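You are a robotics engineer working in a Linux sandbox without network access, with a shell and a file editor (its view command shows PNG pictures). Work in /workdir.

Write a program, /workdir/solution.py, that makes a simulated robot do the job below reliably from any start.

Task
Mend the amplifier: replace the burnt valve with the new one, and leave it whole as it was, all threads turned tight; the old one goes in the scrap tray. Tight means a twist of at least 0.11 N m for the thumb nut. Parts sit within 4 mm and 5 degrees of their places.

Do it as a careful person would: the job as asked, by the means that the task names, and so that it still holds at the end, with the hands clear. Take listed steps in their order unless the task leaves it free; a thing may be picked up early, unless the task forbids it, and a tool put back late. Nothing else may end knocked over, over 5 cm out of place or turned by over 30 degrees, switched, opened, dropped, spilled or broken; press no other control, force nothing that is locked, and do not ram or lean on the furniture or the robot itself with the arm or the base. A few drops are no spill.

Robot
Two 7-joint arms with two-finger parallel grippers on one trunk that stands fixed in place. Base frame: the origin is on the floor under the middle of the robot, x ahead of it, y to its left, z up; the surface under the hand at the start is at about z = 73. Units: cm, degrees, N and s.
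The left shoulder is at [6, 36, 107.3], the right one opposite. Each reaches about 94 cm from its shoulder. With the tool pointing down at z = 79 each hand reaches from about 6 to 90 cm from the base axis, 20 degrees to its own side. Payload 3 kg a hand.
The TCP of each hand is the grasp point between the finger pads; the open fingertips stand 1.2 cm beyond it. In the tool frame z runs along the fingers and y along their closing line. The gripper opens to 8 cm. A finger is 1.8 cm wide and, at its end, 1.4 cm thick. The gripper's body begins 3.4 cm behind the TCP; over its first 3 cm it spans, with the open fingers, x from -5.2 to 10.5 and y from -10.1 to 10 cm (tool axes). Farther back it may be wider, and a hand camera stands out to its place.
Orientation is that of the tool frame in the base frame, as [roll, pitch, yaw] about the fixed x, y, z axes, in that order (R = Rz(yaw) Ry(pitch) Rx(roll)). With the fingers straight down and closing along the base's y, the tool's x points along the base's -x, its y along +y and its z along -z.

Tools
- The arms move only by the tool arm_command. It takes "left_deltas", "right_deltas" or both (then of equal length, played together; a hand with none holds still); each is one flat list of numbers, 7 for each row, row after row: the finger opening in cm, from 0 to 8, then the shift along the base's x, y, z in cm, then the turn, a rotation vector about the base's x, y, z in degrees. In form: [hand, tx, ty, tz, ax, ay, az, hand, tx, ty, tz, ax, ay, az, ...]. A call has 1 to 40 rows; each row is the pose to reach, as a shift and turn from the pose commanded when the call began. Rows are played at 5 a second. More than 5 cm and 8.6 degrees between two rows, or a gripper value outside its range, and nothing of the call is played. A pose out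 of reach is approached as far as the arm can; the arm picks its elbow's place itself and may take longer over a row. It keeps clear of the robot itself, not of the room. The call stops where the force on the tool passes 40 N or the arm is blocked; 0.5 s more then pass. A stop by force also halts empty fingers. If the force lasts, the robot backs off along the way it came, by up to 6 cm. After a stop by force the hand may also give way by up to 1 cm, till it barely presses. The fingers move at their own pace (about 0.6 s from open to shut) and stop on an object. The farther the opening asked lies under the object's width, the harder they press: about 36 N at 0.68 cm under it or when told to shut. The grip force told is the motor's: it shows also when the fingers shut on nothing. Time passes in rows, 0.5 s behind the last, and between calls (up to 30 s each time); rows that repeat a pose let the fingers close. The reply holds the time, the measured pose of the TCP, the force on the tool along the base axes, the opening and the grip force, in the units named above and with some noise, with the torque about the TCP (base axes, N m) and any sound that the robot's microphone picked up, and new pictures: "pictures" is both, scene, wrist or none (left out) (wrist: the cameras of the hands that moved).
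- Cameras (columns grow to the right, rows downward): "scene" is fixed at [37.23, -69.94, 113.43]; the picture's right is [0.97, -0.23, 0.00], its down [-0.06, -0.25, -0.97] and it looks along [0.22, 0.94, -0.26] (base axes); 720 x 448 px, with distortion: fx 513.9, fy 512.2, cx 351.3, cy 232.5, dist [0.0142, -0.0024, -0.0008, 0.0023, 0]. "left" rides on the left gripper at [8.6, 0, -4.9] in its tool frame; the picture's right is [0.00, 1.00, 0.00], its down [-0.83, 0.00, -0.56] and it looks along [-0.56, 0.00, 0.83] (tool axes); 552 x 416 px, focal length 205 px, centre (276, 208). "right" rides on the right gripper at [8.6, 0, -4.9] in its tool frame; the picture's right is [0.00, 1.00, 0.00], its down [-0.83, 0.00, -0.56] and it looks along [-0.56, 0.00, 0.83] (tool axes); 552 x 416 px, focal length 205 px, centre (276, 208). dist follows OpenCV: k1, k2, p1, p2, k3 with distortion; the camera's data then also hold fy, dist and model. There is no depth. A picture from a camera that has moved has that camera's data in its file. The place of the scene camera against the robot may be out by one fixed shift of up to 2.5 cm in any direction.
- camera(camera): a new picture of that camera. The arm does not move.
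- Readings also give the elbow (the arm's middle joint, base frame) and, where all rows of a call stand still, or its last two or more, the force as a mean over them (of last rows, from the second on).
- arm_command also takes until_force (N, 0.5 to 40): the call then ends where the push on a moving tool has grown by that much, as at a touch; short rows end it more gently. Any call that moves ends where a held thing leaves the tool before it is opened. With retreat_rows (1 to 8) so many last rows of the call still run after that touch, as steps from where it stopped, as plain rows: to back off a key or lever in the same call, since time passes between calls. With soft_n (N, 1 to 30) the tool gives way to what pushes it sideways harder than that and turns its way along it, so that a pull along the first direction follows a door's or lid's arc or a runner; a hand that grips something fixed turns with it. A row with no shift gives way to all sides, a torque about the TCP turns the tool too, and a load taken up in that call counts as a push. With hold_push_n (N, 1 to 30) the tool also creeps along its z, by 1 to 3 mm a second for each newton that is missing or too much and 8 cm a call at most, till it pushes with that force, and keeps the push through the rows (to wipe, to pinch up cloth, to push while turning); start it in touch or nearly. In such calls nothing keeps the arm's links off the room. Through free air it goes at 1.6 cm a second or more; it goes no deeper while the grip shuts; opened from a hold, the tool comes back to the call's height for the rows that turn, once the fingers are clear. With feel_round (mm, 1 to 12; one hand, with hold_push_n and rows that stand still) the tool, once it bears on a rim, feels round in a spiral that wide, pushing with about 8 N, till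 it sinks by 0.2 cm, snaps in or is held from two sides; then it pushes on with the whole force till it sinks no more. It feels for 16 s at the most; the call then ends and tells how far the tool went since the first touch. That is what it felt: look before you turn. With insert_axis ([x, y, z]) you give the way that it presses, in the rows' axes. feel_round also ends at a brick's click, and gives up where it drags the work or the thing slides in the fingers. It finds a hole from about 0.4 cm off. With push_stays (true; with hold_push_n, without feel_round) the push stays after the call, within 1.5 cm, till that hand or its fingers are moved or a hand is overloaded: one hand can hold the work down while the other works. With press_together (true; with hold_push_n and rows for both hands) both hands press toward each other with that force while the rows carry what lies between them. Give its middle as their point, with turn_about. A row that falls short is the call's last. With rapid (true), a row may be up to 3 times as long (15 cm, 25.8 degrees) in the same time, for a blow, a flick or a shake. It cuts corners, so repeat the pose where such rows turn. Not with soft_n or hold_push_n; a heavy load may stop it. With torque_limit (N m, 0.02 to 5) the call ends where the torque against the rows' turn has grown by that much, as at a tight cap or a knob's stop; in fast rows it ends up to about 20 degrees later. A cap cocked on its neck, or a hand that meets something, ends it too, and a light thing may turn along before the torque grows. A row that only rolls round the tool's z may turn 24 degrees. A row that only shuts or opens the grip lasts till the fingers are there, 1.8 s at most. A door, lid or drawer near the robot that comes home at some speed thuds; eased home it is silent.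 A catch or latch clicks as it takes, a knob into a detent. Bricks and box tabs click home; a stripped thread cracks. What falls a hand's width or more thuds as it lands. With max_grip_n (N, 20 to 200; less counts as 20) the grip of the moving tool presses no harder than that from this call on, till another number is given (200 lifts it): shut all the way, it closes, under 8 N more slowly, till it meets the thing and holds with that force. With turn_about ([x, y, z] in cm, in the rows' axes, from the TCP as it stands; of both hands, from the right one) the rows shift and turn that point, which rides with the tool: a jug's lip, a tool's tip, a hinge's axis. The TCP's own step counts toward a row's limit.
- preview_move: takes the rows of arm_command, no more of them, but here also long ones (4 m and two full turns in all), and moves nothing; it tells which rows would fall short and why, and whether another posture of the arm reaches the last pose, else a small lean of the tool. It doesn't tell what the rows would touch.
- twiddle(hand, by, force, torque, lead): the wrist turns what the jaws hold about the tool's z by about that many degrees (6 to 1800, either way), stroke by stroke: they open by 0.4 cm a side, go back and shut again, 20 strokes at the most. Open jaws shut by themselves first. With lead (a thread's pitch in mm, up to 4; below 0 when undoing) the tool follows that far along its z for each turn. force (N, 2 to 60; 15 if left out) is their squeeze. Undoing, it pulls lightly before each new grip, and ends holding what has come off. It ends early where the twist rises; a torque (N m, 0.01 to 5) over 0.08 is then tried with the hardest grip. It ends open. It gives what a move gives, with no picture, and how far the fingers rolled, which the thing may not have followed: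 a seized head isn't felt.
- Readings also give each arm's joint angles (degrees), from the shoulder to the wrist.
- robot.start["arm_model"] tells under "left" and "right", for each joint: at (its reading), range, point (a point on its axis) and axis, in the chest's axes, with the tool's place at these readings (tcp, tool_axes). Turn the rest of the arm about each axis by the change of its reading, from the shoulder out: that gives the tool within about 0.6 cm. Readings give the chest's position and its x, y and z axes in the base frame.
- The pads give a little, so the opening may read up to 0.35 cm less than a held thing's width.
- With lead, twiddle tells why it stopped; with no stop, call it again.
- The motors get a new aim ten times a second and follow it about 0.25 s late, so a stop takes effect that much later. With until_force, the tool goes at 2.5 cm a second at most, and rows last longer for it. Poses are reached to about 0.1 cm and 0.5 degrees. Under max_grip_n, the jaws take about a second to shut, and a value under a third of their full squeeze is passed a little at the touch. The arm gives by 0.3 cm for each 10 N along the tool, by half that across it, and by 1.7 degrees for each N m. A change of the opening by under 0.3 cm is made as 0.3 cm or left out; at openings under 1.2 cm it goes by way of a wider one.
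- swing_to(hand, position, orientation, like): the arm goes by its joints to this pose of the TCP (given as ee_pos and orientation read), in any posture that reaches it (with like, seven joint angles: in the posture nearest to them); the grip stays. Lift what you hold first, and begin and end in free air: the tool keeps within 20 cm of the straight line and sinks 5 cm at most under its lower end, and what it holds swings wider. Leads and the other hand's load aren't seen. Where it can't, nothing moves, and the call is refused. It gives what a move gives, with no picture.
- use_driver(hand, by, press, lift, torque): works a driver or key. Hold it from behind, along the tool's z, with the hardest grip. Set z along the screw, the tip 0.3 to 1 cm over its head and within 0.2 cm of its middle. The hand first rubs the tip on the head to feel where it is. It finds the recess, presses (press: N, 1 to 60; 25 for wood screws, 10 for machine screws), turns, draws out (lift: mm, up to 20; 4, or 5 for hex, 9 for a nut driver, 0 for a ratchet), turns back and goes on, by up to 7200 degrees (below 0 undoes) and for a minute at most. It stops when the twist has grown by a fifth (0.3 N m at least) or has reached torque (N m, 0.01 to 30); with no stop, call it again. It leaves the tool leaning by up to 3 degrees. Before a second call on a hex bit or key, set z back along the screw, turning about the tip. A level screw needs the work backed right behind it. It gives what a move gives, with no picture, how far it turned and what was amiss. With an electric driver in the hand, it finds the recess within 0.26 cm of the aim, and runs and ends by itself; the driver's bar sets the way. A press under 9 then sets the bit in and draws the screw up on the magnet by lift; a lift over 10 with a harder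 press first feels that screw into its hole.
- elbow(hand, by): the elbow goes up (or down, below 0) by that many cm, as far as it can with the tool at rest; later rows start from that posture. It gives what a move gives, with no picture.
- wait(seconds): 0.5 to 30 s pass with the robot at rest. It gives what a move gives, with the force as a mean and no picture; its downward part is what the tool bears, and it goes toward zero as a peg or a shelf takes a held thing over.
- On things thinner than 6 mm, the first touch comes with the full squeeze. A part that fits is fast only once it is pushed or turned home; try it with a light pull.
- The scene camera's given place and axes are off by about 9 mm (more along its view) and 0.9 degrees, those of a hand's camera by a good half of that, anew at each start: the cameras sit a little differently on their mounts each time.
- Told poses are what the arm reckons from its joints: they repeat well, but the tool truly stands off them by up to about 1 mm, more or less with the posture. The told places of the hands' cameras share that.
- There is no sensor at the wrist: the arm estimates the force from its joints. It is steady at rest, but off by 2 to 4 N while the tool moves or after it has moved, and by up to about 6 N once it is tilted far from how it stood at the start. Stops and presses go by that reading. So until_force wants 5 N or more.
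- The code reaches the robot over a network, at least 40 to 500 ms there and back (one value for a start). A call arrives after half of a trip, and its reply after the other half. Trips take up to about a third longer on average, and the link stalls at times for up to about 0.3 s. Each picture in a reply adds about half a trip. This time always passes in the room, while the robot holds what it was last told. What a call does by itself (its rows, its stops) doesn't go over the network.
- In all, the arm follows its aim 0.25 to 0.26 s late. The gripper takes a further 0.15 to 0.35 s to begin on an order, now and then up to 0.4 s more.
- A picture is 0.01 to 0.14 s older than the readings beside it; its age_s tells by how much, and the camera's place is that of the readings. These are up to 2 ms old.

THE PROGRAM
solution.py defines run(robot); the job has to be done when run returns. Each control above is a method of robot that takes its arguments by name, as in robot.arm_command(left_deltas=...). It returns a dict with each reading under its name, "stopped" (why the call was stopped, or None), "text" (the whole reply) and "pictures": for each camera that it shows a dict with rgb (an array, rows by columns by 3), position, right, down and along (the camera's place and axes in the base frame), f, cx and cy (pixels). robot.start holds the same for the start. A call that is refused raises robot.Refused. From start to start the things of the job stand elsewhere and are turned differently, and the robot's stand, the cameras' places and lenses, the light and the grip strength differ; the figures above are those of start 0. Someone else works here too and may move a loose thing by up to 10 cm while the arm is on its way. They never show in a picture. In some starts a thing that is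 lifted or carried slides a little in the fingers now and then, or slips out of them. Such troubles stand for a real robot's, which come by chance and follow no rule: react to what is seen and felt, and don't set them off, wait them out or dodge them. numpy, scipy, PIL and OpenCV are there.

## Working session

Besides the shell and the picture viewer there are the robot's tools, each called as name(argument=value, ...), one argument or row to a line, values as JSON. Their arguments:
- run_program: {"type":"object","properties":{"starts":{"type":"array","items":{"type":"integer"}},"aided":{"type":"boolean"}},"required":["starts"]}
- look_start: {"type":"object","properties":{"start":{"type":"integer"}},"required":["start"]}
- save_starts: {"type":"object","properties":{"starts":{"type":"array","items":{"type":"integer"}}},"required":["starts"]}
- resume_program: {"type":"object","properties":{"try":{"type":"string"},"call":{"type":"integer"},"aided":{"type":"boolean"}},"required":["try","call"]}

Start 0 reads:
time_s: 0.0
left_ee_pos: [47.36, 21.18, 117.92]
left_orientation: [180.0, 0.0, -179.9]
left_wrist_force: [0.1, 0.2, 0.4]
left_ft_torque: [-0.01, 0.01, 0.0]
left_finger_gap: 8.0
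left_gripper_force: 0.0
left_joint angles: [10.5, -22.1, 7.8, 125.5, 3.1, 76.4, 17.1]
left_elbow: [1.6, 35.71, 139.69]
right_ee_pos: [66.59, -14.75, 110.88]
right_orientation: [-180.0, 0.0, 180.0]
right_wrist_force: [0.0, -0.1, 0.0]
right_ft_torque: [0.01, 0.0, 0.0]
right_finger_gap: 8.0
right_gripper_force: 0.0
right_joint angles: [15.8, 15.4, 4.0, 92.6, -1.1, 72.0, 20.0]
right_elbow: [21.58, -31.01, 135.6]
chest position: [0.01, 0.02, 107.3]
chest axes: [[1.0, 0.0004, 0.0], [-0.0004, 1.0, 0.0], [0.0, 0.0, 1.0]]
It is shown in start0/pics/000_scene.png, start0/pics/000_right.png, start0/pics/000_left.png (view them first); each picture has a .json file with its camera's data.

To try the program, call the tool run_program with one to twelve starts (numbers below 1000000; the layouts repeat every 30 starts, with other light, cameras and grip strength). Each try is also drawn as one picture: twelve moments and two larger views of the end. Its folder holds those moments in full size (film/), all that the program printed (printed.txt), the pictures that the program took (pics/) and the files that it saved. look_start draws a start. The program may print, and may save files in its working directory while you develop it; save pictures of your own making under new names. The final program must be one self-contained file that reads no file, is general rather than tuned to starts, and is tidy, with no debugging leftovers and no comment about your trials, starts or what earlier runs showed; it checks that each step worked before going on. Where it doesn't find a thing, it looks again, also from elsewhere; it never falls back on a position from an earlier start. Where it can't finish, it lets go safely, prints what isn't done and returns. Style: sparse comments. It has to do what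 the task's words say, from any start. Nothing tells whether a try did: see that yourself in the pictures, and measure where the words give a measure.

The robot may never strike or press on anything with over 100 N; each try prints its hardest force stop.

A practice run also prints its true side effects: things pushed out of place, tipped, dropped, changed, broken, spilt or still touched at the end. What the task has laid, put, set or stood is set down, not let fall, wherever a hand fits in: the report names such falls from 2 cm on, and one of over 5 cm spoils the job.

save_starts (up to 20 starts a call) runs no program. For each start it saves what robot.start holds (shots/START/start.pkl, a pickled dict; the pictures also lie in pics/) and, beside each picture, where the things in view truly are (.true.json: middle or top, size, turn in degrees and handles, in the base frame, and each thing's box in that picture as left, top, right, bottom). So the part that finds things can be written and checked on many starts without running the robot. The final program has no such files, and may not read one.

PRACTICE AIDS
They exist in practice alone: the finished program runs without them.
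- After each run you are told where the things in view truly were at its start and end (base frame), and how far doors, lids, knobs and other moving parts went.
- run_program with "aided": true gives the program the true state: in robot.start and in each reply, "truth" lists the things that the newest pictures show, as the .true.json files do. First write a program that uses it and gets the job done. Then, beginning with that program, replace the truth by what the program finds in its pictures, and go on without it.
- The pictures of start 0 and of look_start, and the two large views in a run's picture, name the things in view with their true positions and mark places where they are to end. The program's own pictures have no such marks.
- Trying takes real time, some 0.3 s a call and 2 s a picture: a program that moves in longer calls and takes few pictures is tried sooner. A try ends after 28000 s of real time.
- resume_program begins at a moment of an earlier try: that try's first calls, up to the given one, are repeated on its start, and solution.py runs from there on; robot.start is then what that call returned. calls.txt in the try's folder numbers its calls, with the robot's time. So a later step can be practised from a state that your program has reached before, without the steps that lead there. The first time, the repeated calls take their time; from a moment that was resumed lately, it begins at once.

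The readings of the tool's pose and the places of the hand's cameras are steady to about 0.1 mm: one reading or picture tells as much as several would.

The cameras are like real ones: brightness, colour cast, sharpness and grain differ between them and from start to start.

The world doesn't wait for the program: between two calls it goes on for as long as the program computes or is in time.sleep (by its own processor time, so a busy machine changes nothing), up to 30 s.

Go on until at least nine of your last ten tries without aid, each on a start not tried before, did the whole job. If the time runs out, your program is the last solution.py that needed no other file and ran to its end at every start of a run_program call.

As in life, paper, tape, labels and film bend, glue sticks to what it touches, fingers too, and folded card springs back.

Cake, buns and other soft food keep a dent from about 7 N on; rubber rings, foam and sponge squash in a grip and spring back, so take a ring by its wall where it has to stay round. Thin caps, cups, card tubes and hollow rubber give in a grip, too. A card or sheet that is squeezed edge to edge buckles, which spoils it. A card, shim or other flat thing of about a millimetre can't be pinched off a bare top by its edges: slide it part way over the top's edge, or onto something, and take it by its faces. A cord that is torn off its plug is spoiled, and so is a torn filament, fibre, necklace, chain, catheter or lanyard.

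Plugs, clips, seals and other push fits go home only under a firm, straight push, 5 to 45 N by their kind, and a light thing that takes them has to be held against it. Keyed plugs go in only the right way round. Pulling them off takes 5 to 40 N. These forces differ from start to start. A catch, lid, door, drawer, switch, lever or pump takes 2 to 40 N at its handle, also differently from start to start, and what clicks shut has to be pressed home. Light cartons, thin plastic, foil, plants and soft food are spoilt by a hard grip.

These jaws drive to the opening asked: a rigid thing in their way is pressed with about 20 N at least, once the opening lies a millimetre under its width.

```bash
cd /workdir; ls -laR . | head -50; for f in start0/pics/*.json; do echo $f; cat $f; echo; done; nproc; free -g; python3 -c "import cv2, scipy, numpy; print(cv2.__version__, scipy.__version__, numpy.__version__)"
```

```text
.:
total 16
drwxr-xr-x  4 agent agent 4096 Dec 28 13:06 .
drwxr-xr-x 22 root  root  4096 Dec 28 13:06 ..
drwxr-xr-x  2 agent agent 4096 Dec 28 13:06 pics
drwxr-xr-x  3 agent agent 4096 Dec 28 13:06 start0

./pics:
total 8
drwxr-xr-x 2 agent agent 4096 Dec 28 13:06 .
drwxr-xr-x 4 agent agent 4096 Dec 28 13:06 ..

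./start0:
total 12
drwxr-xr-x 3 agent agent 4096 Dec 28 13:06 .
drwxr-xr-x 4 agent agent 4096 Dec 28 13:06 ..
drwxr-xr-x 2 agent agent 4096 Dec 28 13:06 pics

./start0/pics:
total 1088
drwxr-xr-x 2 agent agent   4096 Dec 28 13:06 .
drwxr-xr-x 3 agent agent   4096 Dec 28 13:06 ..
-rw-r--r-- 1 agent agent    193 Jan  1  1970 000_left.json
-rw-r--r-- 1 agent agent 293719 Jan  1  1970 000_left.png
-rw-r--r-- 1 agent agent    195 Jan  1  1970 000_right.json
-rw-r--r-- 1 agent agent 367013 Jan  1  1970 000_right.png
-rw-r--r-- 1 agent agent    275 Jan  1  1970 000_scene.json
-rw-r--r-- 1 agent agent 428056 Jan  1  1970 000_scene.png
start0/pics/000_left.json
{"position": [38.78, 21.06, 122.78], "right": [0.0001, 1.0, -0.0011], "down": [0.8274, 0.0005, 0.5615], "along": [0.5615, -0.001, -0.8274], "f": 205.4, "cx": 276.0, "cy": 208.0, "age_s": 0.025}
start0/pics/000_right.json
{"position": [57.98, -14.83, 115.82], "right": [0.0009, 1.0, -0.0006], "down": [0.8268, -0.0004, 0.5625], "along": [0.5625, -0.001, -0.8268], "f": 205.4, "cx": 276.0, "cy": 208.0, "age_s": 0.048}
start0/pics/000_scene.json
{"position": [37.23, -69.94, 113.43], "right": [0.9734, -0.2289, 0.0], "down": [-0.0594, -0.2526, -0.9657], "along": [0.2211, 0.9401, -0.2595], "f": 513.9, "cx": 351.3, "cy": 232.5, "fy": 512.2, "dist": [0.0142, -0.0024, -0.0008, 0.0023, 0], "model": "radial", "age_s": 0.07}
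2
               total        used        free      shared  buff/cache   available
Mem:               3           0           3           0           0           3
Swap:              0           0           0
4.12.0 1.16.1 2.3.5
```

View /workdir/start0/pics/000_scene.png

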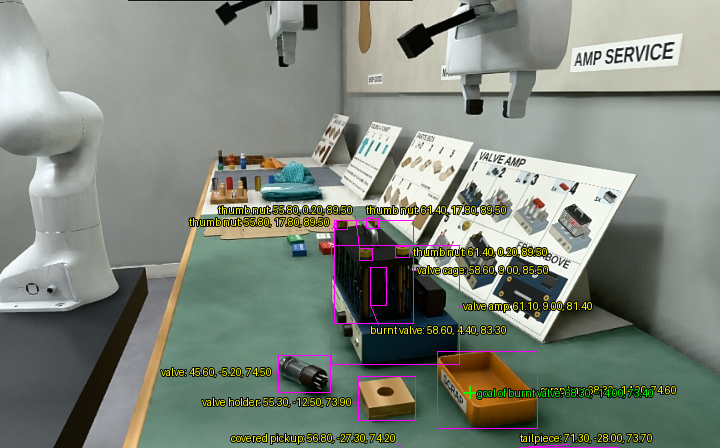

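View /workdir/start0/pics/000_right.png

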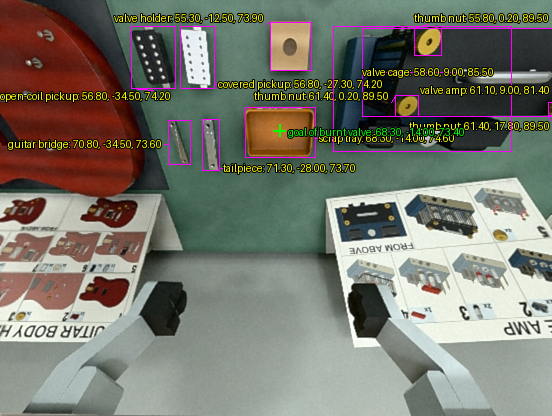

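View /workdir/start0/pics/000_left.png

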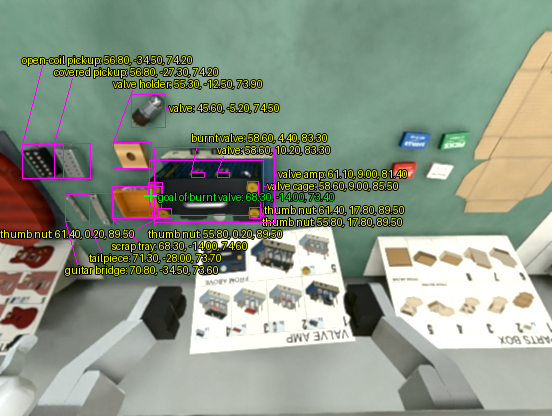

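save_starts(
  starts=[0,1,2,3,4,5,6,7,8,9,10,11,12,13,14,15,16,17,18,19],
)

```text
shots/0: start.pkl, pics/000_scene.true.json, pics/000_right.true.json, pics/000_left.true.json
shots/1: start.pkl, pics/000_scene.true.json, pics/000_right.true.json, pics/000_left.true.json
shots/2: start.pkl, pics/000_scene.true.json, pics/000_right.true.json, pics/000_left.true.json
shots/3: start.pkl, pics/000_scene.true.json, pics/000_right.true.json, pics/000_left.true.json
shots/4: start.pkl, pics/000_scene.true.json, pics/000_right.true.json, pics/000_left.true.json
shots/5: start.pkl, pics/000_scene.true.json, pics/000_right.true.json, pics/000_left.true.json
shots/6: start.pkl, pics/000_scene.true.json, pics/000_right.true.json, pics/000_left.true.json
shots/7: start.pkl, pics/000_scene.true.json, pics/000_right.true.json, pics/000_left.true.json
shots/8: start.pkl, pics/000_scene.true.json, pics/000_right.true.json, pics/000_left.true.json
shots/9: start.pkl, pics/000_scene.true.json, pics/000_right.true.json, pics/000_left.true.json
shots/10: start.pkl, pics/000_scene.true.json, pics/000_right.true.json, pics/000_left.true.json
shots/11: start.pkl, pics/000_scene.true.json, pics/000_right.true.json, pics/000_left.true.json
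shots/12: start.pkl, pics/000_scene.true.json, pics/000_right.true.json, pics/000_left.true.json
shots/13: start.pkl, pics/000_scene.true.json, pics/000_right.true.json, pics/000_left.true.json
shots/14: start.pkl, pics/000_scene.true.json, pics/000_right.true.json, pics/000_left.true.json
shots/15: start.pkl, pics/000_scene.true.json, pics/000_right.true.json, pics/000_left.true.json
shots/16: start.pkl, pics/000_scene.true.json, pics/000_right.true.json, pics/000_left.true.json
shots/17: start.pkl, pics/000_scene.true.json, pics/000_right.true.json, pics/000_left.true.json
shots/18: start.pkl, pics/000_scene.true.json, pics/000_right.true.json, pics/000_left.true.json
shots/19: start.pkl, pics/000_scene.true.json, pics/000_right.true.json, pics/000_left.true.json
```

save_starts(
  starts=[20,21,22,23,24,25,26,27,28,29],
)

```text
shots/20: start.pkl, pics/000_scene.true.json, pics/000_right.true.json, pics/000_left.true.json
shots/21: start.pkl, pics/000_scene.true.json, pics/000_right.true.json, pics/000_left.true.json
shots/22: start.pkl, pics/000_scene.true.json, pics/000_right.true.json, pics/000_left.true.json
shots/23: start.pkl, pics/000_scene.true.json, pics/000_right.true.json, pics/000_left.true.json
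shots/24: start.pkl, pics/000_scene.true.json, pics/000_right.true.json, pics/000_left.true.json
shots/25: start.pkl, pics/000_scene.true.json, pics/000_right.true.json, pics/000_left.true.json
shots/26: start.pkl, pics/000_scene.true.json, pics/000_right.true.json, pics/000_left.true.json
shots/27: start.pkl, pics/000_scene.true.json, pics/000_right.true.json, pics/000_left.true.json
shots/28: start.pkl, pics/000_scene.true.json, pics/000_right.true.json, pics/000_left.true.json
shots/29: start.pkl, pics/000_scene.true.json, pics/000_right.true.json, pics/000_left.true.json
```

```bash
cd /workdir; ls shots/0 shots/0/pics; cat shots/0/pics/000_scene.true.json; echo; cat shots/0/pics/000_left.true.json; echo; python3 -c "
import pickle
d=pickle.load(open('shots/0/start.pkl','rb'))
for k,v in d.items():
    if k=='pictures':
        for c,p in v.items(): print(c,{a:(b if a!='rgb' else b.shape) for a,b in p.items()})
    else: print(k,repr(v))
"
```

```text
shots/0:
pics
start.pkl

shots/0/pics:
000_left.json
000_left.png
000_left.true.json
000_right.json
000_right.png
000_right.true.json
000_scene.json
000_scene.png
000_scene.true.json
{"time_s": 0.0, "things": [{"name": "valve cage", "centre": [58.6, 9.0, 85.5], "size": [20.0, 8.0, 12.7], "yaw": -90.0, "tilt": 0, "foot_top_z": [79.2, 91.9], "box": [334, 220, 413, 323]}, {"name": "valve", "centre": [58.6, 10.2, 83.3], "size": [3.2, 3.2, 8.8], "yaw": -90.0, "tilt": 0, "foot_top_z": [78.9, 87.6]}, {"name": "valve", "centre": [45.6, -5.2, 74.5], "size": [3.2, 3.2, 8.8], "yaw": 46.0, "tilt": 92, "foot_top_z": [72.6, 76.5], "box": [278, 355, 330, 392]}, {"name": "thumb nut", "centre": [55.8, 17.8, 89.5], "size": [2.0, 1.9, 1.3], "yaw": -90.0, "tilt": 0, "foot_top_z": [88.9, 90.2], "box": [336, 220, 347, 229]}, {"name": "thumb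 nut", "centre": [61.4, 17.8, 89.5], "size": [2.0, 1.9, 1.3], "yaw": -90.0, "tilt": 0, "foot_top_z": [88.9, 90.2], "box": [366, 218, 378, 228]}, {"name": "thumb nut", "centre": [55.8, 0.2, 89.5], "size": [2.0, 1.9, 1.3], "yaw": -90.0, "tilt": 0, "foot_top_z": [88.9, 90.2], "box": [359, 248, 372, 260]}, {"name": "thumb nut", "centre": [61.4, 0.2, 89.5], "size": [2.0, 1.9, 1.3], "yaw": -90.0, "tilt": 0, "foot_top_z": [88.9, 90.2], "box": [395, 246, 409, 257]}, {"name": "burnt valve", "centre": [58.6, 4.4, 83.3], "size": [3.2, 3.2, 8.8], "yaw": -90.0, "tilt": 0, "foot_top_z": [78.9, 87.6], "box": [370, 267, 386, 305]}, {"name": "scrap", "top": [68.3, -14.0, 73.4], "size": [11.9, 7.9], "yaw": -90.0}, {"name": "scrap tray", "centre": [68.3, -14.0, 74.6], "size": [12.5, 8.5, 3.2], "yaw": -90.0, "tilt": 0, "foot_top_z": [73.0, 76.2], "box": [437, 351, 537, 428]}, {"name": "valve holder", "centre": [55.3, -12.5, 73.9], "size": [6.0, 6.0, 1.8], "yaw": -90.0, "tilt": 0, "foot_top_z": [73.0, 74.8], "box": [358, 376, 415, 420]}, {"name": "tailpiece", "centre": [71.3, -28.0, 73.7], "size": [1.9, 10.2, 1.5], "yaw": -93.0, "tilt": 0, "foot_top_z": [73.0, 74.5], "box": [520, 447, 618, 466]}, {"name": "covered pickup", "centre": [56.8, -27.3, 74.2], "size": [3.8, 8.4, 2.5], "yaw": -94.0, "tilt": 0, "foot_top_z": [73.0, 75.5], "box": [402, 448, 475, 465]}, {"name": "valve amp", "centre": [61.1, 9.0, 81.4], "size": [25.0, 16.3, 16.9], "yaw": -90.0, "tilt": 0, "foot_top_z": [73.0, 89.9], "box": [331, 245, 459, 364]}, {"name": "guitar bridge", "centre": [70.8, -34.5, 73.6], "size": [1.3, 8.7, 1.2], "yaw": -86.0, "tilt": 0, "foot_top_z": [73.0, 74.2]}, {"name": "open-coil pickup", "centre": [56.8, -34.5, 74.2], "size": [3.8, 8.4, 2.5], "yaw": -87.0, "tilt": 0, "foot_top_z": [73.0, 75.5]}]}
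{"time_s": 0.0, "things": [{"name": "valve cage", "centre": [58.6, 9.0, 85.5], "size": [20.0, 8.0, 12.7], "yaw": -90.0, "tilt": 0, "foot_top_z": [79.2, 91.9], "box": [149, 160, 263, 215]}, {"name": "valve", "centre": [58.6, 10.2, 83.3], "size": [3.2, 3.2, 8.8], "yaw": -90.0, "tilt": 0, "foot_top_z": [78.9, 87.6], "box": [217, 172, 229, 177]}, {"name": "valve", "centre": [45.6, -5.2, 74.5], "size": [3.2, 3.2, 8.8], "yaw": 46.0, "tilt": 92, "foot_top_z": [72.6, 76.5], "box": [131, 94, 165, 127]}, {"name": "thumb nut", "centre": [55.8, 17.8, 89.5], "size": [2.0, 1.9, 1.3], "yaw": -90.0, "tilt": 0, "foot_top_z": [88.9, 90.2], "box": [247, 181, 258, 193]}, {"name": "thumb nut", "centre": [61.4, 17.8, 89.5], "size": [2.0, 1.9, 1.3], "yaw": -90.0, "tilt": 0, "foot_top_z": [88.9, 90.2], "box": [249, 207, 260, 218]}, {"name": "thumb nut", "centre": [55.8, 0.2, 89.5], "size": [2.0, 1.9, 1.3], "yaw": -90.0, "tilt": 0, "foot_top_z": [88.9, 90.2], "box": [148, 182, 162, 194]}, {"name": "thumb nut", "centre": [61.4, 0.2, 89.5], "size": [2.0, 1.9, 1.3], "yaw": -90.0, "tilt": 0, "foot_top_z": [88.9, 90.2], "box": [158, 208, 171, 218]}, {"name": "burnt valve", "centre": [58.6, 4.4, 83.3], "size": [3.2, 3.2, 8.8], "yaw": -90.0, "tilt": 0, "foot_top_z": [78.9, 87.6], "box": [191, 172, 204, 177]}, {"name": "scrap", "top": [68.3, -14.0, 73.4], "size": [11.9, 7.9], "yaw": -90.0}, {"name": "scrap tray", "centre": [68.3, -14.0, 74.6], "size": [12.5, 8.5, 3.2], "yaw": -90.0, "tilt": 0, "foot_top_z": [73.0, 76.2], "box": [112, 186, 161, 218]}, {"name": "valve holder", "centre": [55.3, -12.5, 73.9], "size": [6.0, 6.0, 1.8], "yaw": -90.0, "tilt": 0, "foot_top_z": [73.0, 74.8], "box": [113, 142, 151, 168]}, {"name": "tailpiece", "centre": [71.3, -28.0, 73.7], "size": [1.9, 10.2, 1.5], "yaw": -93.0,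 "tilt": 0, "foot_top_z": [73.0, 74.5], "box": [89, 193, 113, 225]}, {"name": "covered pickup", "centre": [56.8, -27.3, 74.2], "size": [3.8, 8.4, 2.5], "yaw": -94.0, "tilt": 0, "foot_top_z": [73.0, 75.5], "box": [54, 143, 90, 178]}, {"name": "valve amp", "centre": [61.1, 9.0, 81.4], "size": [25.0, 16.3, 16.9], "yaw": -90.0, "tilt": 0, "foot_top_z": [73.0, 89.9], "box": [154, 147, 274, 222]}, {"name": "guitar bridge", "centre": [70.8, -34.5, 73.6], "size": [1.3, 8.7, 1.2], "yaw": -86.0, "tilt": 0, "foot_top_z": [73.0, 74.2], "box": [65, 194, 89, 221]}, {"name": "open-coil pickup", "centre": [56.8, -34.5, 74.2], "size": [3.8, 8.4, 2.5], "yaw": -87.0, "tilt": 0, "foot_top_z": [73.0, 75.5], "box": [22, 144, 63, 178]}]}
stopped None
text 'time_s: 0.0\nleft_ee_pos: [47.36, 21.18, 117.92]\nleft_orientation: [180.0, 0.0, -179.9]\nleft_wrist_force: [0.1, 0.2, 0.4]\nleft_ft_torque: [-0.01, 0.01, 0.0]\nleft_finger_gap: 8.0\nleft_gripper_force: 0.0\nleft_joint angles: [10.5, -22.1, 7.8, 125.5, 3.1, 76.4, 17.1]\nleft_elbow: [1.6, 35.71, 139.69]\nright_ee_pos: [66.59, -14.75, 110.88]\nright_orientation: [-180.0, 0.0, 180.0]\nright_wrist_force: [0.0, -0.1, 0.0]\nright_ft_torque: [0.01, 0.0, 0.0]\nright_finger_gap: 8.0\nright_gripper_force: 0.0\nright_joint angles: [15.8, 15.4, 4.0, 92.6, -1.1, 72.0, 20.0]\nright_elbow: [21.58, -31.01, 135.6]\nchest position: [0.01, 0.02, 107.3]\nchest axes: [[1.0, 0.0004, 0.0], [-0.0004, 1.0, 0.0], [0.0, 0.0, 1.0]]'
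time_s 0.0
left_ee_pos [47.36, 21.18, 117.92]
left_orientation [180.0, 0.0, -179.9]
left_wrist_force [0.1, 0.2, 0.4]
left_ft_torque [-0.01, 0.01, 0.0]
left_finger_gap 8.0
left_gripper_force 0.0
left_joint angles [10.5, -22.1, 7.8, 125.5, 3.1, 76.4, 17.1]
left_elbow [1.6, 35.71, 139.69]
right_ee_pos [66.59, -14.75, 110.88]
right_orientation [-180.0, 0.0, 180.0]
right_wrist_force [0.0, -0.1, 0.0]
right_ft_torque [0.01, 0.0, 0.0]
right_finger_gap 8.0
right_gripper_force 0.0
right_joint angles [15.8, 15.4, 4.0, 92.6, -1.1, 72.0, 20.0]
right_elbow [21.58, -31.01, 135.6]
chest position [0.01, 0.02, 107.3]
chest axes [[1.0, 0.0004, 0.0], [-0.0004, 1.0, 0.0], [0.0, 0.0, 1.0]]
scene {'position': array([ 37.23, -69.94, 113.43]), 'right': array([ 0.9734, -0.2289,  0.    ]), 'down': array([-0.0594, -0.2526, -0.9657]), 'along': array([ 0.2211,  0.9401, -0.2595]), 'f': 513.9, 'cx': 351.3, 'cy': 232.5, 'fy': 512.2, 'dist': array([ 0.0142, -0.0024, -0.0008,  0.0023,  0.    ]), 'model': 'radial', 'age_s': 0.07, 'rgb': (448, 720, 3)}
right {'position': array([ 57.98, -14.83, 115.82]), 'right': array([ 9.e-04,  1.e+00, -6.e-04]), 'down': array([ 8.268e-01, -4.000e-04,  5.625e-01]), 'along': array([ 0.5625, -0.001 , -0.8268]), 'f': 205.4, 'cx': 276.0, 'cy': 208.0, 'age_s': 0.048, 'rgb': (416, 552, 3)}
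left {'position': array([ 38.78,  21.06, 122.78]), 'right': array([ 1.0e-04,  1.0e+00, -1.1e-03]), 'down': array([8.274e-01, 5.000e-04, 5.615e-01]), 'along': array([ 0.5615, -0.001 , -0.8274]), 'f': 205.4, 'cx': 276.0, 'cy': 208.0, 'age_s': 0.025, 'rgb': (416, 552, 3)}
arm_model {'left': {'at': [10.5, -22.06, 7.84, 125.51, 3.06, 76.41, 17.08], 'range': [[-164.0, 164.0], [-99.0, 99.0], [-164.0, 164.0], [6.0, 174.0], [-164.0, 164.0], [-33.0, 179.0], [-209.0, 119.0]], 'point': [[6.0, 36.0, 0.0], [6.0, 36.0, 0.0], [-5.67, 38.16, 29.29], [1.57, 35.68, 32.36], [38.98, 23.74, 31.32], [38.98, 23.74, 31.32], [47.38, 21.15, 20.62]], 'axis': [[0.0, 0.0, -1.0], [0.1823, 0.9832, 0.0], [0.3693, -0.0685, -0.9268], [0.3049, 0.951, 0.0512], [-0.9291, 0.2852, 0.2354], [0.2933, 0.956, -0.0007], [0.0007, 0.0005, 1.0]], 'slides': [False, False, False, False, False, False, False], 'tcp': [47.38, 21.15, 10.62], 'tool_axes': [[-1.0, -0.0005, 0.0007], [-0.0005, 1.0, -0.0005], [-0.0007, -0.0005, -1.0]]}, 'right': {'at': [15.8, 15.39, 4.0, 92.61, -1.12, 72.03, 20.02], 'range': [[-164.0, 164.0], [-99.0, 99.0], [-164.0, 164.0], [6.0, 174.0], [-164.0, 164.0], [-33.0, 179.0], [-209.0, 119.0]], 'point': [[6.0, -36.0, 0.0], [6.0, -36.0, 0.0], [14.07, -33.72, 30.47], [21.55, -31.0, 28.28], [58.32, -17.79, 24.29], [58.32, -17.79, 24.29], [66.59, -14.78, 13.59]], 'axis': [[0.0, 0.0, 1.0], [-0.2724, 0.9622, 0.0], [0.2553, 0.0723, 0.9642], [-0.3363, 0.9416, 0.0185], [0.8939, 0.3254, -0.3083], [-0.342, 0.9397, 0.0], [0.0002, 0.0001, -1.0]], 'slides': [False, False, False, False, False, False, False], 'tcp': [66.59, -14.78, 3.59], 'tool_axes': [[-1.0, 0.0003, -0.0002], [0.0003, 1.0, 0.0001], [0.0002, 0.0001, -1.0]]}}
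```

```bash
cd /workdir; cat > tbl.py <<'E'
import json,glob,pickle
for s in range(30):
    T={}
    for c in ['scene','left','right']:
        for t in json.load(open(f'shots/{s}/pics/000_{c}.true.json'))['things']:
            k=(t['name'],tuple(t.get('centre',t.get('top'))))
            T[k]=t
    d=pickle.load(open(f'shots/{s}/start.pkl','rb'))
    print('==',s,d['left_ee_pos'],d['left_orientation'],d['right_ee_pos'],d['right_orientation'],d['pictures']['scene']['position'])
    for k in sorted(T):
        t=T[k]
        if any(w in t['name'] for w in ['valve','scrap tray']):
            print('   ',t['name'],t['centre'],t['size'],t['yaw'],t['tilt'])
    print('    nuts',[T[k]['centre'] for k in T if 'nut' in k[0]])
    print('    others',sorted(set(k[0] for k in T if not any(w in k[0] for w in ['valve','scrap','nut']))))
E
python3 tbl.py | cut -c1-220 | head -170
```

```text
== 0 [47.36, 21.18, 117.92] [180.0, 0.0, -179.9] [66.59, -14.75, 110.88] [-180.0, 0.0, 180.0] [ 37.23 -69.94 113.43]
    burnt valve [58.6, 4.4, 83.3] [3.2, 3.2, 8.8] -90.0 0
    scrap tray [68.3, -14.0, 74.6] [12.5, 8.5, 3.2] -90.0 0
    valve [45.6, -5.2, 74.5] [3.2, 3.2, 8.8] 46.0 92
    valve [58.6, 10.2, 83.3] [3.2, 3.2, 8.8] -90.0 0
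    valve amp [61.1, 9.0, 81.4] [25.0, 16.3, 16.9] -90.0 0
    valve cage [58.6, 9.0, 85.5] [20.0, 8.0, 12.7] -90.0 0
    valve holder [55.3, -12.5, 73.9] [6.0, 6.0, 1.8] -90.0 0
    nuts [[55.8, 17.8, 89.5], [61.4, 17.8, 89.5], [55.8, 0.2, 89.5], [61.4, 0.2, 89.5]]
    others ['covered pickup', 'guitar bridge', 'open-coil pickup', 'tailpiece']
== 1 [42.51, 32.54, 115.18] [-179.9, 0.0, -179.9] [48.34, -3.53, 116.62] [-180.0, -0.2, 180.0] [ 43.01 -51.88 135.66]
    burnt valve [63.6, 14.4, 83.3] [3.2, 3.2, 8.8] -90.0 0
    valve [47.7, -4.8, 74.6] [3.2, 3.2, 8.8] 177.0 92
    valve [63.6, 20.2, 83.3] [3.2, 3.2, 8.8] -90.0 0
    valve cage [63.6, 19.0, 85.5] [20.0, 8.0, 12.7] -90.0 0
    valve holder [60.3, -2.5, 73.9] [6.0, 6.0, 1.8] -90.0 0
    nuts [[60.8, 27.8, 89.5], [66.4, 27.8, 89.5], [60.8, 10.2, 89.5], [66.4, 10.2, 89.5]]
    others []
== 2 [54.39, 27.6, 115.75] [-179.9, -0.1, -179.9] [57.09, -20.08, 118.45] [180.0, 0.0, 179.9] [ 22.7   66.88 143.39]
    burnt valve [58.6, 4.4, 83.3] [3.2, 3.2, 8.8] -90.0 0
    valve [44.1, -7.9, 74.5] [3.2, 3.2, 8.8] 129.0 92
    valve [58.6, 10.2, 83.3] [3.2, 3.2, 8.8] -90.0 0
    valve amp [61.2, 9.0, 81.4] [25.0, 16.3, 16.9] -90.0 0
    valve cage [58.6, 9.0, 85.5] [20.0, 8.0, 12.7] -90.0 0
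    nuts [[55.8, 17.8, 89.5], [61.4, 17.8, 89.5], [55.8, 0.2, 89.5], [61.4, 0.2, 89.5]]
    others ['covered pickup']
== 3 [45.72, 24.26, 114.03] [180.0, 0.0, 180.0] [58.08, -19.03, 111.98] [-179.9, 0.1, -180.0] [ 27.1  -52.61 142.4 ]
    burnt valve [58.6, 4.4, 83.3] [3.2, 3.2, 8.8] -90.0 0
    scrap tray [68.3, -14.0, 74.6] [12.5, 8.5, 3.2] -90.0 0
    valve [38.2, -0.2, 74.5] [3.2, 3.2, 8.8] 176.0 92
    valve [58.6, 10.2, 83.3] [3.2, 3.2, 8.8] -90.0 0
    valve amp [61.1, 9.0, 81.4] [25.0, 16.3, 16.9] -90.0 0
    valve cage [58.6, 9.0, 85.5] [20.0, 8.0, 12.7] -90.0 0
    valve holder [55.3, -12.5, 73.9] [6.0, 6.0, 1.8] -90.0 0
    nuts [[55.8, 17.8, 89.5], [61.4, 17.8, 89.5], [55.8, 0.2, 89.5], [61.4, 0.2, 89.5]]
    others ['covered pickup', 'guitar bridge', 'open-coil pickup', 'tailpiece']
== 4 [55.07, 28.77, 118.02] [-180.0, 0.1, -179.9] [60.23, -18.05, 113.71] [180.0, 0.0, 180.0] [ 27.01  61.59 141.72]
    burnt valve [58.6, 4.4, 83.3] [3.2, 3.2, 8.8] -90.0 0
    scrap tray [68.3, -14.0, 74.6] [12.5, 8.5, 3.2] -90.0 0
    valve [38.7, -13.5, 74.6] [3.2, 3.2, 8.8] -3.0 92
    valve [58.6, 10.2, 83.3] [3.2, 3.2, 8.8] -90.0 0
    valve cage [58.6, 9.0, 85.5] [20.0, 8.0, 12.7] -90.0 0
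    valve holder [55.3, -12.5, 73.9] [6.0, 6.0, 1.8] -90.0 0
    nuts [[55.8, 17.8, 89.5], [61.4, 17.8, 89.5], [55.8, 0.2, 89.5], [61.4, 0.2, 89.5]]
    others ['covered pickup', 'guitar bridge', 'open-coil pickup', 'tailpiece']
== 5 [58.1, 29.04, 116.54] [-180.0, 0.0, 180.0] [55.0, -20.67, 108.29] [180.0, 0.0, -179.9] [ 19.29 -66.44 113.53]
    burnt valve [58.6, 4.4, 83.3] [3.2, 3.2, 8.8] -90.0 0
    scrap tray [68.3, -14.0, 74.6] [12.5, 8.5, 3.2] -90.0 0
    valve [47.3, -0.7, 74.5] [3.2, 3.2, 8.8] 107.0 92
    valve [58.6, 10.2, 83.3] [3.2, 3.2, 8.8] -90.0 0
    valve amp [61.1, 9.0, 81.4] [25.0, 16.3, 16.9] -90.0 0
    valve cage [58.6, 9.0, 85.5] [20.0, 8.0, 12.7] -90.0 0
    valve holder [55.3, -12.5, 73.9] [6.0, 6.0, 1.8] -90.0 0
    nuts [[55.8, 17.8, 89.5], [61.4, 17.8, 89.5], [55.8, 0.2, 89.5], [61.4, 0.2, 89.5]]
    others ['covered pickup', 'guitar bridge', 'open-coil pickup', 'tailpiece']
== 6 [46.21, 32.49, 114.57] [-180.0, 0.0, -179.9] [60.83, -11.55, 112.9] [180.0, 0.0, 180.0] [ 33.51 -61.24 116.25]
    burnt valve [58.6, 14.4, 83.3] [3.2, 3.2, 8.8] -90.0 0
    scrap tray [68.3, -4.0, 74.6] [12.5, 8.5, 3.2] -90.0 0
    valve [42.1, 7.0, 74.5] [3.2, 3.2, 8.8] 56.0 92
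    valve [58.6, 20.2, 83.3] [3.2, 3.2, 8.8] -90.0 0
    valve amp [61.1, 19.0, 81.4] [25.0, 16.3, 16.9] -90.0 0
    valve cage [58.6, 19.0, 85.5] [20.0, 8.0, 12.7] -90.0 0
    valve holder [55.3, -2.5, 73.9] [6.0, 6.0, 1.8] -90.0 0
    nuts [[55.8, 27.8, 89.5], [61.4, 27.8, 89.5], [55.8, 10.2, 89.5], [61.4, 10.2, 89.5]]
    others ['covered pickup', 'guitar bridge', 'open-coil pickup', 'tailpiece']
== 7 [54.74, 29.79, 109.58] [-180.0, 0.0, 180.0] [61.73, -15.82, 115.93] [-180.0, 0.0, -180.0] [ 31.6  -45.25 152.83]
    burnt valve [58.6, 4.4, 83.3] [3.2, 3.2, 8.8] -90.0 0
    scrap tray [68.3, -14.0, 74.6] [12.5, 8.5, 3.2] -90.0 0
    valve [43.3, -17.5, 74.6] [3.2, 3.2, 8.8] -167.0 92
    valve amp [61.1, 9.0, 81.4] [25.0, 16.3, 16.9] -90.0 0
    valve cage [58.6, 9.0, 85.5] [20.0, 8.0, 12.7] -90.0 0
    valve holder [55.3, -12.5, 73.9] [6.0, 6.0, 1.8] -90.0 0
    nuts [[55.8, 17.8, 89.5], [61.4, 17.8, 89.5], [55.8, 0.2, 89.5], [61.4, 0.2, 89.5]]
    others ['covered pickup', 'jack box', 'saddle box', 'tailpiece']
== 8 [50.39, 22.15, 116.2] [180.0, 0.0, -180.0] [49.11, -21.18, 108.34] [180.0, -0.1, -180.0] [ 52.73 -63.85 145.09]
    burnt valve [58.6, -0.6, 83.3] [3.2, 3.2, 8.8] -90.0 0
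    scrap tray [68.3, -19.0, 74.6] [12.5, 8.5, 3.2] -90.0 0
    valve [45.0, -7.4, 74.5] [3.2, 3.2, 8.8] 120.0 92
    valve [58.6, 5.2, 83.3] [3.2, 3.2, 8.8] -90.0 0
    valve amp [61.2, 4.0, 81.4] [25.0, 16.3, 16.9] -90.0 0
    valve cage [58.6, 4.0, 85.5] [20.0, 8.0, 12.7] -90.0 0
    valve holder [55.3, -17.5, 73.9] [6.0, 6.0, 1.8] -90.0 0
    nuts [[55.8, 12.8, 89.5], [61.4, 12.8, 89.5], [55.8, -4.8, 89.5], [61.4, -4.8, 89.5]]
    others ['covered pickup', 'guitar bridge', 'open-coil pickup', 'tailpiece']
== 9 [51.51, 18.53, 117.29] [-180.0, 0.0, 180.0] [52.1, -21.07, 115.54] [180.0, 0.0, -180.0] [ 12.79 -64.86 121.09]
    burnt valve [58.6, -0.6, 83.3] [3.2, 3.2, 8.8] -90.0 0
    scrap tray [68.3, -19.0, 74.6] [12.5, 8.5, 3.2] -90.0 0
    valve [43.1, -15.4, 74.6] [3.2, 3.2, 8.8] 127.0 92
    valve [58.6, 5.2, 83.3] [3.2, 3.2, 8.8] -90.0 0
    valve amp [61.1, 4.0, 81.4] [25.0, 16.3, 16.9] -90.0 0
    valve cage [58.6, 4.0, 85.5] [20.0, 8.0, 12.7] -90.0 0
    valve holder [55.3, -17.5, 73.9] [6.0, 6.0, 1.8] -90.0 0
    nuts [[55.8, 12.8, 89.5], [61.4, 12.8, 89.5], [55.8, -4.8, 89.5], [61.4, -4.8, 89.5]]
    others ['covered pickup']
== 10 [64.72, 16.63, 116.97] [-180.0, 0.1, -179.9] [49.36, -23.4, 113.89] [180.0, 0.0, -179.9] [ -3.76 -95.7  115.31]
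    burnt valve [68.6, -5.6, 83.3] [3.2, 3.2, 8.8] -90.0 0
    valve [58.6, -19.1, 74.5] [3.2, 3.2, 8.8] -177.0 92
    valve [68.6, 0.2, 83.3] [3.2, 3.2, 8.8] -90.0 0
    valve amp [71.2, -1.0, 81.4] [25.0, 16.3, 16.9] -90.0 0
    valve cage [68.6, -1.0, 85.5] [20.0, 8.0, 12.7] -90.0 0
    valve damper [68.6, -2.7, 87.3] [10.0, 4.0, 1.5] -90.0 0
    valve holder [65.3, -22.5, 73.9] [6.0, 6.0, 1.8] -90.0 0
    nuts [[65.8, 7.8, 89.5], [71.4, 7.8, 89.5], [65.8, -9.8, 89.5], [71.4, -9.8, 89.5]]
    others []
== 11 [49.98, 22.8, 112.91] [180.0, 0.0, -179.9] [49.29, -20.47, 107.99] [180.0, -0.1, -179.8] [ 16.96 -59.34 123.3 ]
    burnt valve [58.6, 4.4, 83.3] [3.2, 3.2, 8.8] -90.0 0
    scrap tray [68.3, -14.0, 74.6] [12.5, 8.5, 3.2] -90.0 0
    valve [45.5, -11.3, 74.5] [3.2, 3.2, 8.8] -154.0 92
    valve [58.6, 10.2, 83.3] [3.2, 3.2, 8.8] -90.0 0
    valve amp [61.1, 9.0, 81.4] [25.0, 16.3, 16.9] -90.0 0
    valve cage [58.6, 9.0, 85.5] [20.0, 8.0, 12.7] -90.0 0
    valve holder [55.3, -12.5, 73.9] [6.0, 6.0, 1.8] -90.0 0
    nuts [[55.8, 17.8, 89.5], [61.4, 17.8, 89.5], [55.8, 0.2, 89.5], [61.4, 0.2, 89.5]]
    others ['covered pickup', 'guitar bridge', 'open-coil pickup', 'tailpiece']
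== 12 [58.6, 35.24, 113.2] [-180.0, 0.0, -179.9] [58.98, -13.1, 116.14] [180.0, 0.0, 180.0] [ 19.37  58.32 146.94]
    burnt valve [58.6, 4.4, 83.3] [3.2, 3.2, 8.8] -90.0 0
    scrap tray [68.3, -14.0, 74.6] [12.5, 8.5, 3.2] -90.0 0
    valve [42.4, 9.7, 74.5] [3.2, 3.2, 8.8] -147.0 92
    valve [58.6, 10.2, 83.3] [3.2, 3.2, 8.8] -90.0 0
    valve amp [61.1, 9.0, 81.4] [25.0, 16.3, 16.9] -90.0 0
    valve cage [58.6, 9.0, 85.5] [20.0, 8.0, 12.7] -90.0 0
    valve holder [55.3, -12.5, 73.9] [6.0, 6.0, 1.8] -90.0 0
    nuts [[55.8, 17.8, 89.5], [61.4, 17.8, 89.5], [55.8, 0.2, 89.5], [61.4, 0.2, 89.5]]
    others ['covered pickup', 'jack box', 'saddle box']
== 13 [52.19, 33.3, 109.28] [180.0, 0.0, -179.9] [53.66, -14.57, 108.86] [-180.0, 0.0, -180.0] [  9.05  50.71 149.96]
    burnt valve [58.6, 4.4, 83.3] [3.2, 3.2, 8.8] -90.0 0
    scrap tray [68.3, -14.0, 74.6] [12.5, 8.5, 3.2] -90.0 0
    valve [44.3, 12.5, 74.5] [3.2, 3.2, 8.8] -150.0 92
    valve [58.6, 10.2, 83.3] [3.2, 3.2, 8.8] -90.0 0
    valve amp [61.1, 9.0, 81.4] [25.0, 16.3, 16.9] -90.0 0
    valve cage [58.6, 9.0, 85.5] [20.0, 8.0, 12.7] -90.0 0
    valve holder [55.3, -12.5, 73.9] [6.0, 6.0, 1.8] -90.0 0
    nuts [[55.8, 17.8, 89.5], [61.4, 17.8, 89.5], [55.8, 0.2, 89.5], [61.4, 0.2, 89.5]]
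    others ['covered pickup', 'open-coil pickup', 'saddle box', 'tailpiece']
== 14 [58.11, 24.17, 116.66] [180.0, 0.0, -180.0] [65.09, -14.53, 116.15] [-180.0, 0.0, -180.0] [ 51.26 -62.85 141.49]
    burnt valve [58.6, 4.4, 83.3] [3.2, 3.2, 8.8] -90.0 0
    scrap tray [68.3, -14.0, 74.6] [12.5, 8.5, 3.2] -90.0 0
    valve [36.4, -14.4, 74.5] [3.2, 3.2, 8.8] 141.0 92
    valve amp [61.1, 9.0, 81.4] [25.0, 16.3, 16.9] -90.0 0
    valve cage [58.6, 9.0, 85.5] [20.0, 8.0, 12.7] -90.0 0
    valve holder [55.3, -12.5, 73.9] [6.0, 6.0, 1.8] -90.0 0
    nuts [[55.8, 17.8, 89.5], [61.4, 17.8, 89.5], [55.8, 0.2, 89.5], [61.4, 0.2, 89.5]]
    others ['covered pickup', 'tailpiece']
== 15 [53.22, 23.29, 117.83] [180.0, 0.1, -179.9] [56.23, -24.71, 111.59] [180.0, 0.0, -179.9] [ 29.58 -66.21 125.34]
    burnt valve [58.6, 4.4, 83.3] [3.2, 3.2, 8.8] -90.0 0
    scrap tray [68.3, -14.0, 74.6] [12.5, 8.5, 3.2] -90.0 0
    valve [45.5, -0.7, 74.6] [3.2, 3.2, 8.8] 11.0 92
    valve [58.6, 10.2, 83.3] [3.2, 3.2, 8.8] -90.0 0
    valve amp [61.1, 9.0, 81.4] [25.0, 16.3, 16.9] -90.0 0
    valve cage [58.6, 9.0, 85.5] [20.0, 8.0, 12.7] -90.0 0
    valve holder [55.3, -12.5, 73.9] [6.0, 6.0, 1.8] -90.0 0
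    nuts [[55.8, 17.8, 89.5], [61.4, 17.8, 89.5], [55.8, 0.2, 89.5], [61.4, 0.2, 89.5]]
    others ['covered pickup', 'guitar bridge', 'open-coil pickup', 'tailpiece']
== 16 [62.12, 31.97, 116.37] [-180.0, 0.0, -179.9] [67.29, -15.93, 116.91] [-180.0, 0.0, -180.0] [ 22.17  52.42 152.93]
    burnt valve [58.6, 9.4, 83.3] [3.2, 3.2, 8.8] -90.0 0
    scrap tray [68.3, -9.0, 74.6] [12.5, 8.5, 3.2] -90.0 0
    valve [47.3, 5.5, 74.5] [3.2, 3.2, 8.8] 130.0 92
    valve [58.6, 15.2, 83.3] [3.2, 3.2, 8.8] -90.0 0
    valve amp [61.1, 14.0, 81.4] [25.0, 16.3, 16.9] -90.0 0
    valve cage [58.6, 14.0, 85.5] [20.0, 8.0, 12.7] -90.0 0
    nuts [[55.8, 22.8, 89.5], [61.4, 22.8, 89.5], [55.8, 5.2, 89.5], [61.4, 5.2, 89.5]]
    others ['covered pickup', 'leaflet', 'tailpiece']
== 17 [48.32, 24.89, 112.37] [180.0, 0.0, 180.0] [63.08, -19.57, 110.42] [-180.0, 0.0, -179.9] [ 18.51  57.34 150.43]
    burnt valve [63.6, 9.4, 83.3] [3.2, 3.2, 8.8] -90.0 0
    scrap tray [73.3, -9.0, 74.6] [12.5, 8.5, 3.2] -90.0 0
    valve [50.4, 18.6, 74.5] [3.2, 3.2, 8.8] -149.0 92
    valve [63.6, 15.2, 83.3] [3.2, 3.2, 8.8] -90.0 0
    valve amp [66.1, 14.0, 81.4] [25.0, 16.3, 16.9] -90.0 0
    valve cage [63.6, 14.0, 85.5] [20.0, 8.0, 12.7] -90.0 0
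    valve holder [60.3, -7.5, 73.9] [6.0, 6.0, 1.8] -90.0 0Exception ignored on flushing sys.stdout:
BrokenPipeError: [Errno 32] Broken pipe
```

```bash
cd /workdir; mkdir -p v; cat > mont.py <<'E'
import sys,cv2,numpy as np
def mont(files,out,cols,scale=1.0,labels=None):
    ims=[cv2.imread(f) if isinstance(f,str) else f for f in files]
    ims=[cv2.resize(i,None,fx=scale,fy=scale,interpolation=cv2.INTER_AREA if scale<1 else cv2.INTER_CUBIC) for i in ims]
    h=max(i.shape[0] for i in ims);w=max(i.shape[1] for i in ims)
    rows=(len(ims)+cols-1)//cols
    M=np.zeros((rows*h,cols*w,3),np.uint8)
    for k,i in enumerate(ims):
        r,c=divmod(k,cols);M[r*h:r*h+i.shape[0],c*w:c*w+i.shape[1]]=i
        if labels: cv2.putText(M,str(labels[k]),(c*w+3,r*h+14),0,0.5,(0,255,255),1)
    cv2.imwrite(out,M)
if __name__=='__main__':
    mont(sys.argv[4:],sys.argv[1],int(sys.argv[2]),float(sys.argv[3]),[f.split('/')[-1] for f in sys.argv[4:]])
E
python3 -c "
from mont import mont
mont([f'shots/{s}/pics/000_scene.png' for s in range(12)],'v/m.png',3,0.75,list(range(12)))
"
```

```text
(no output)
```

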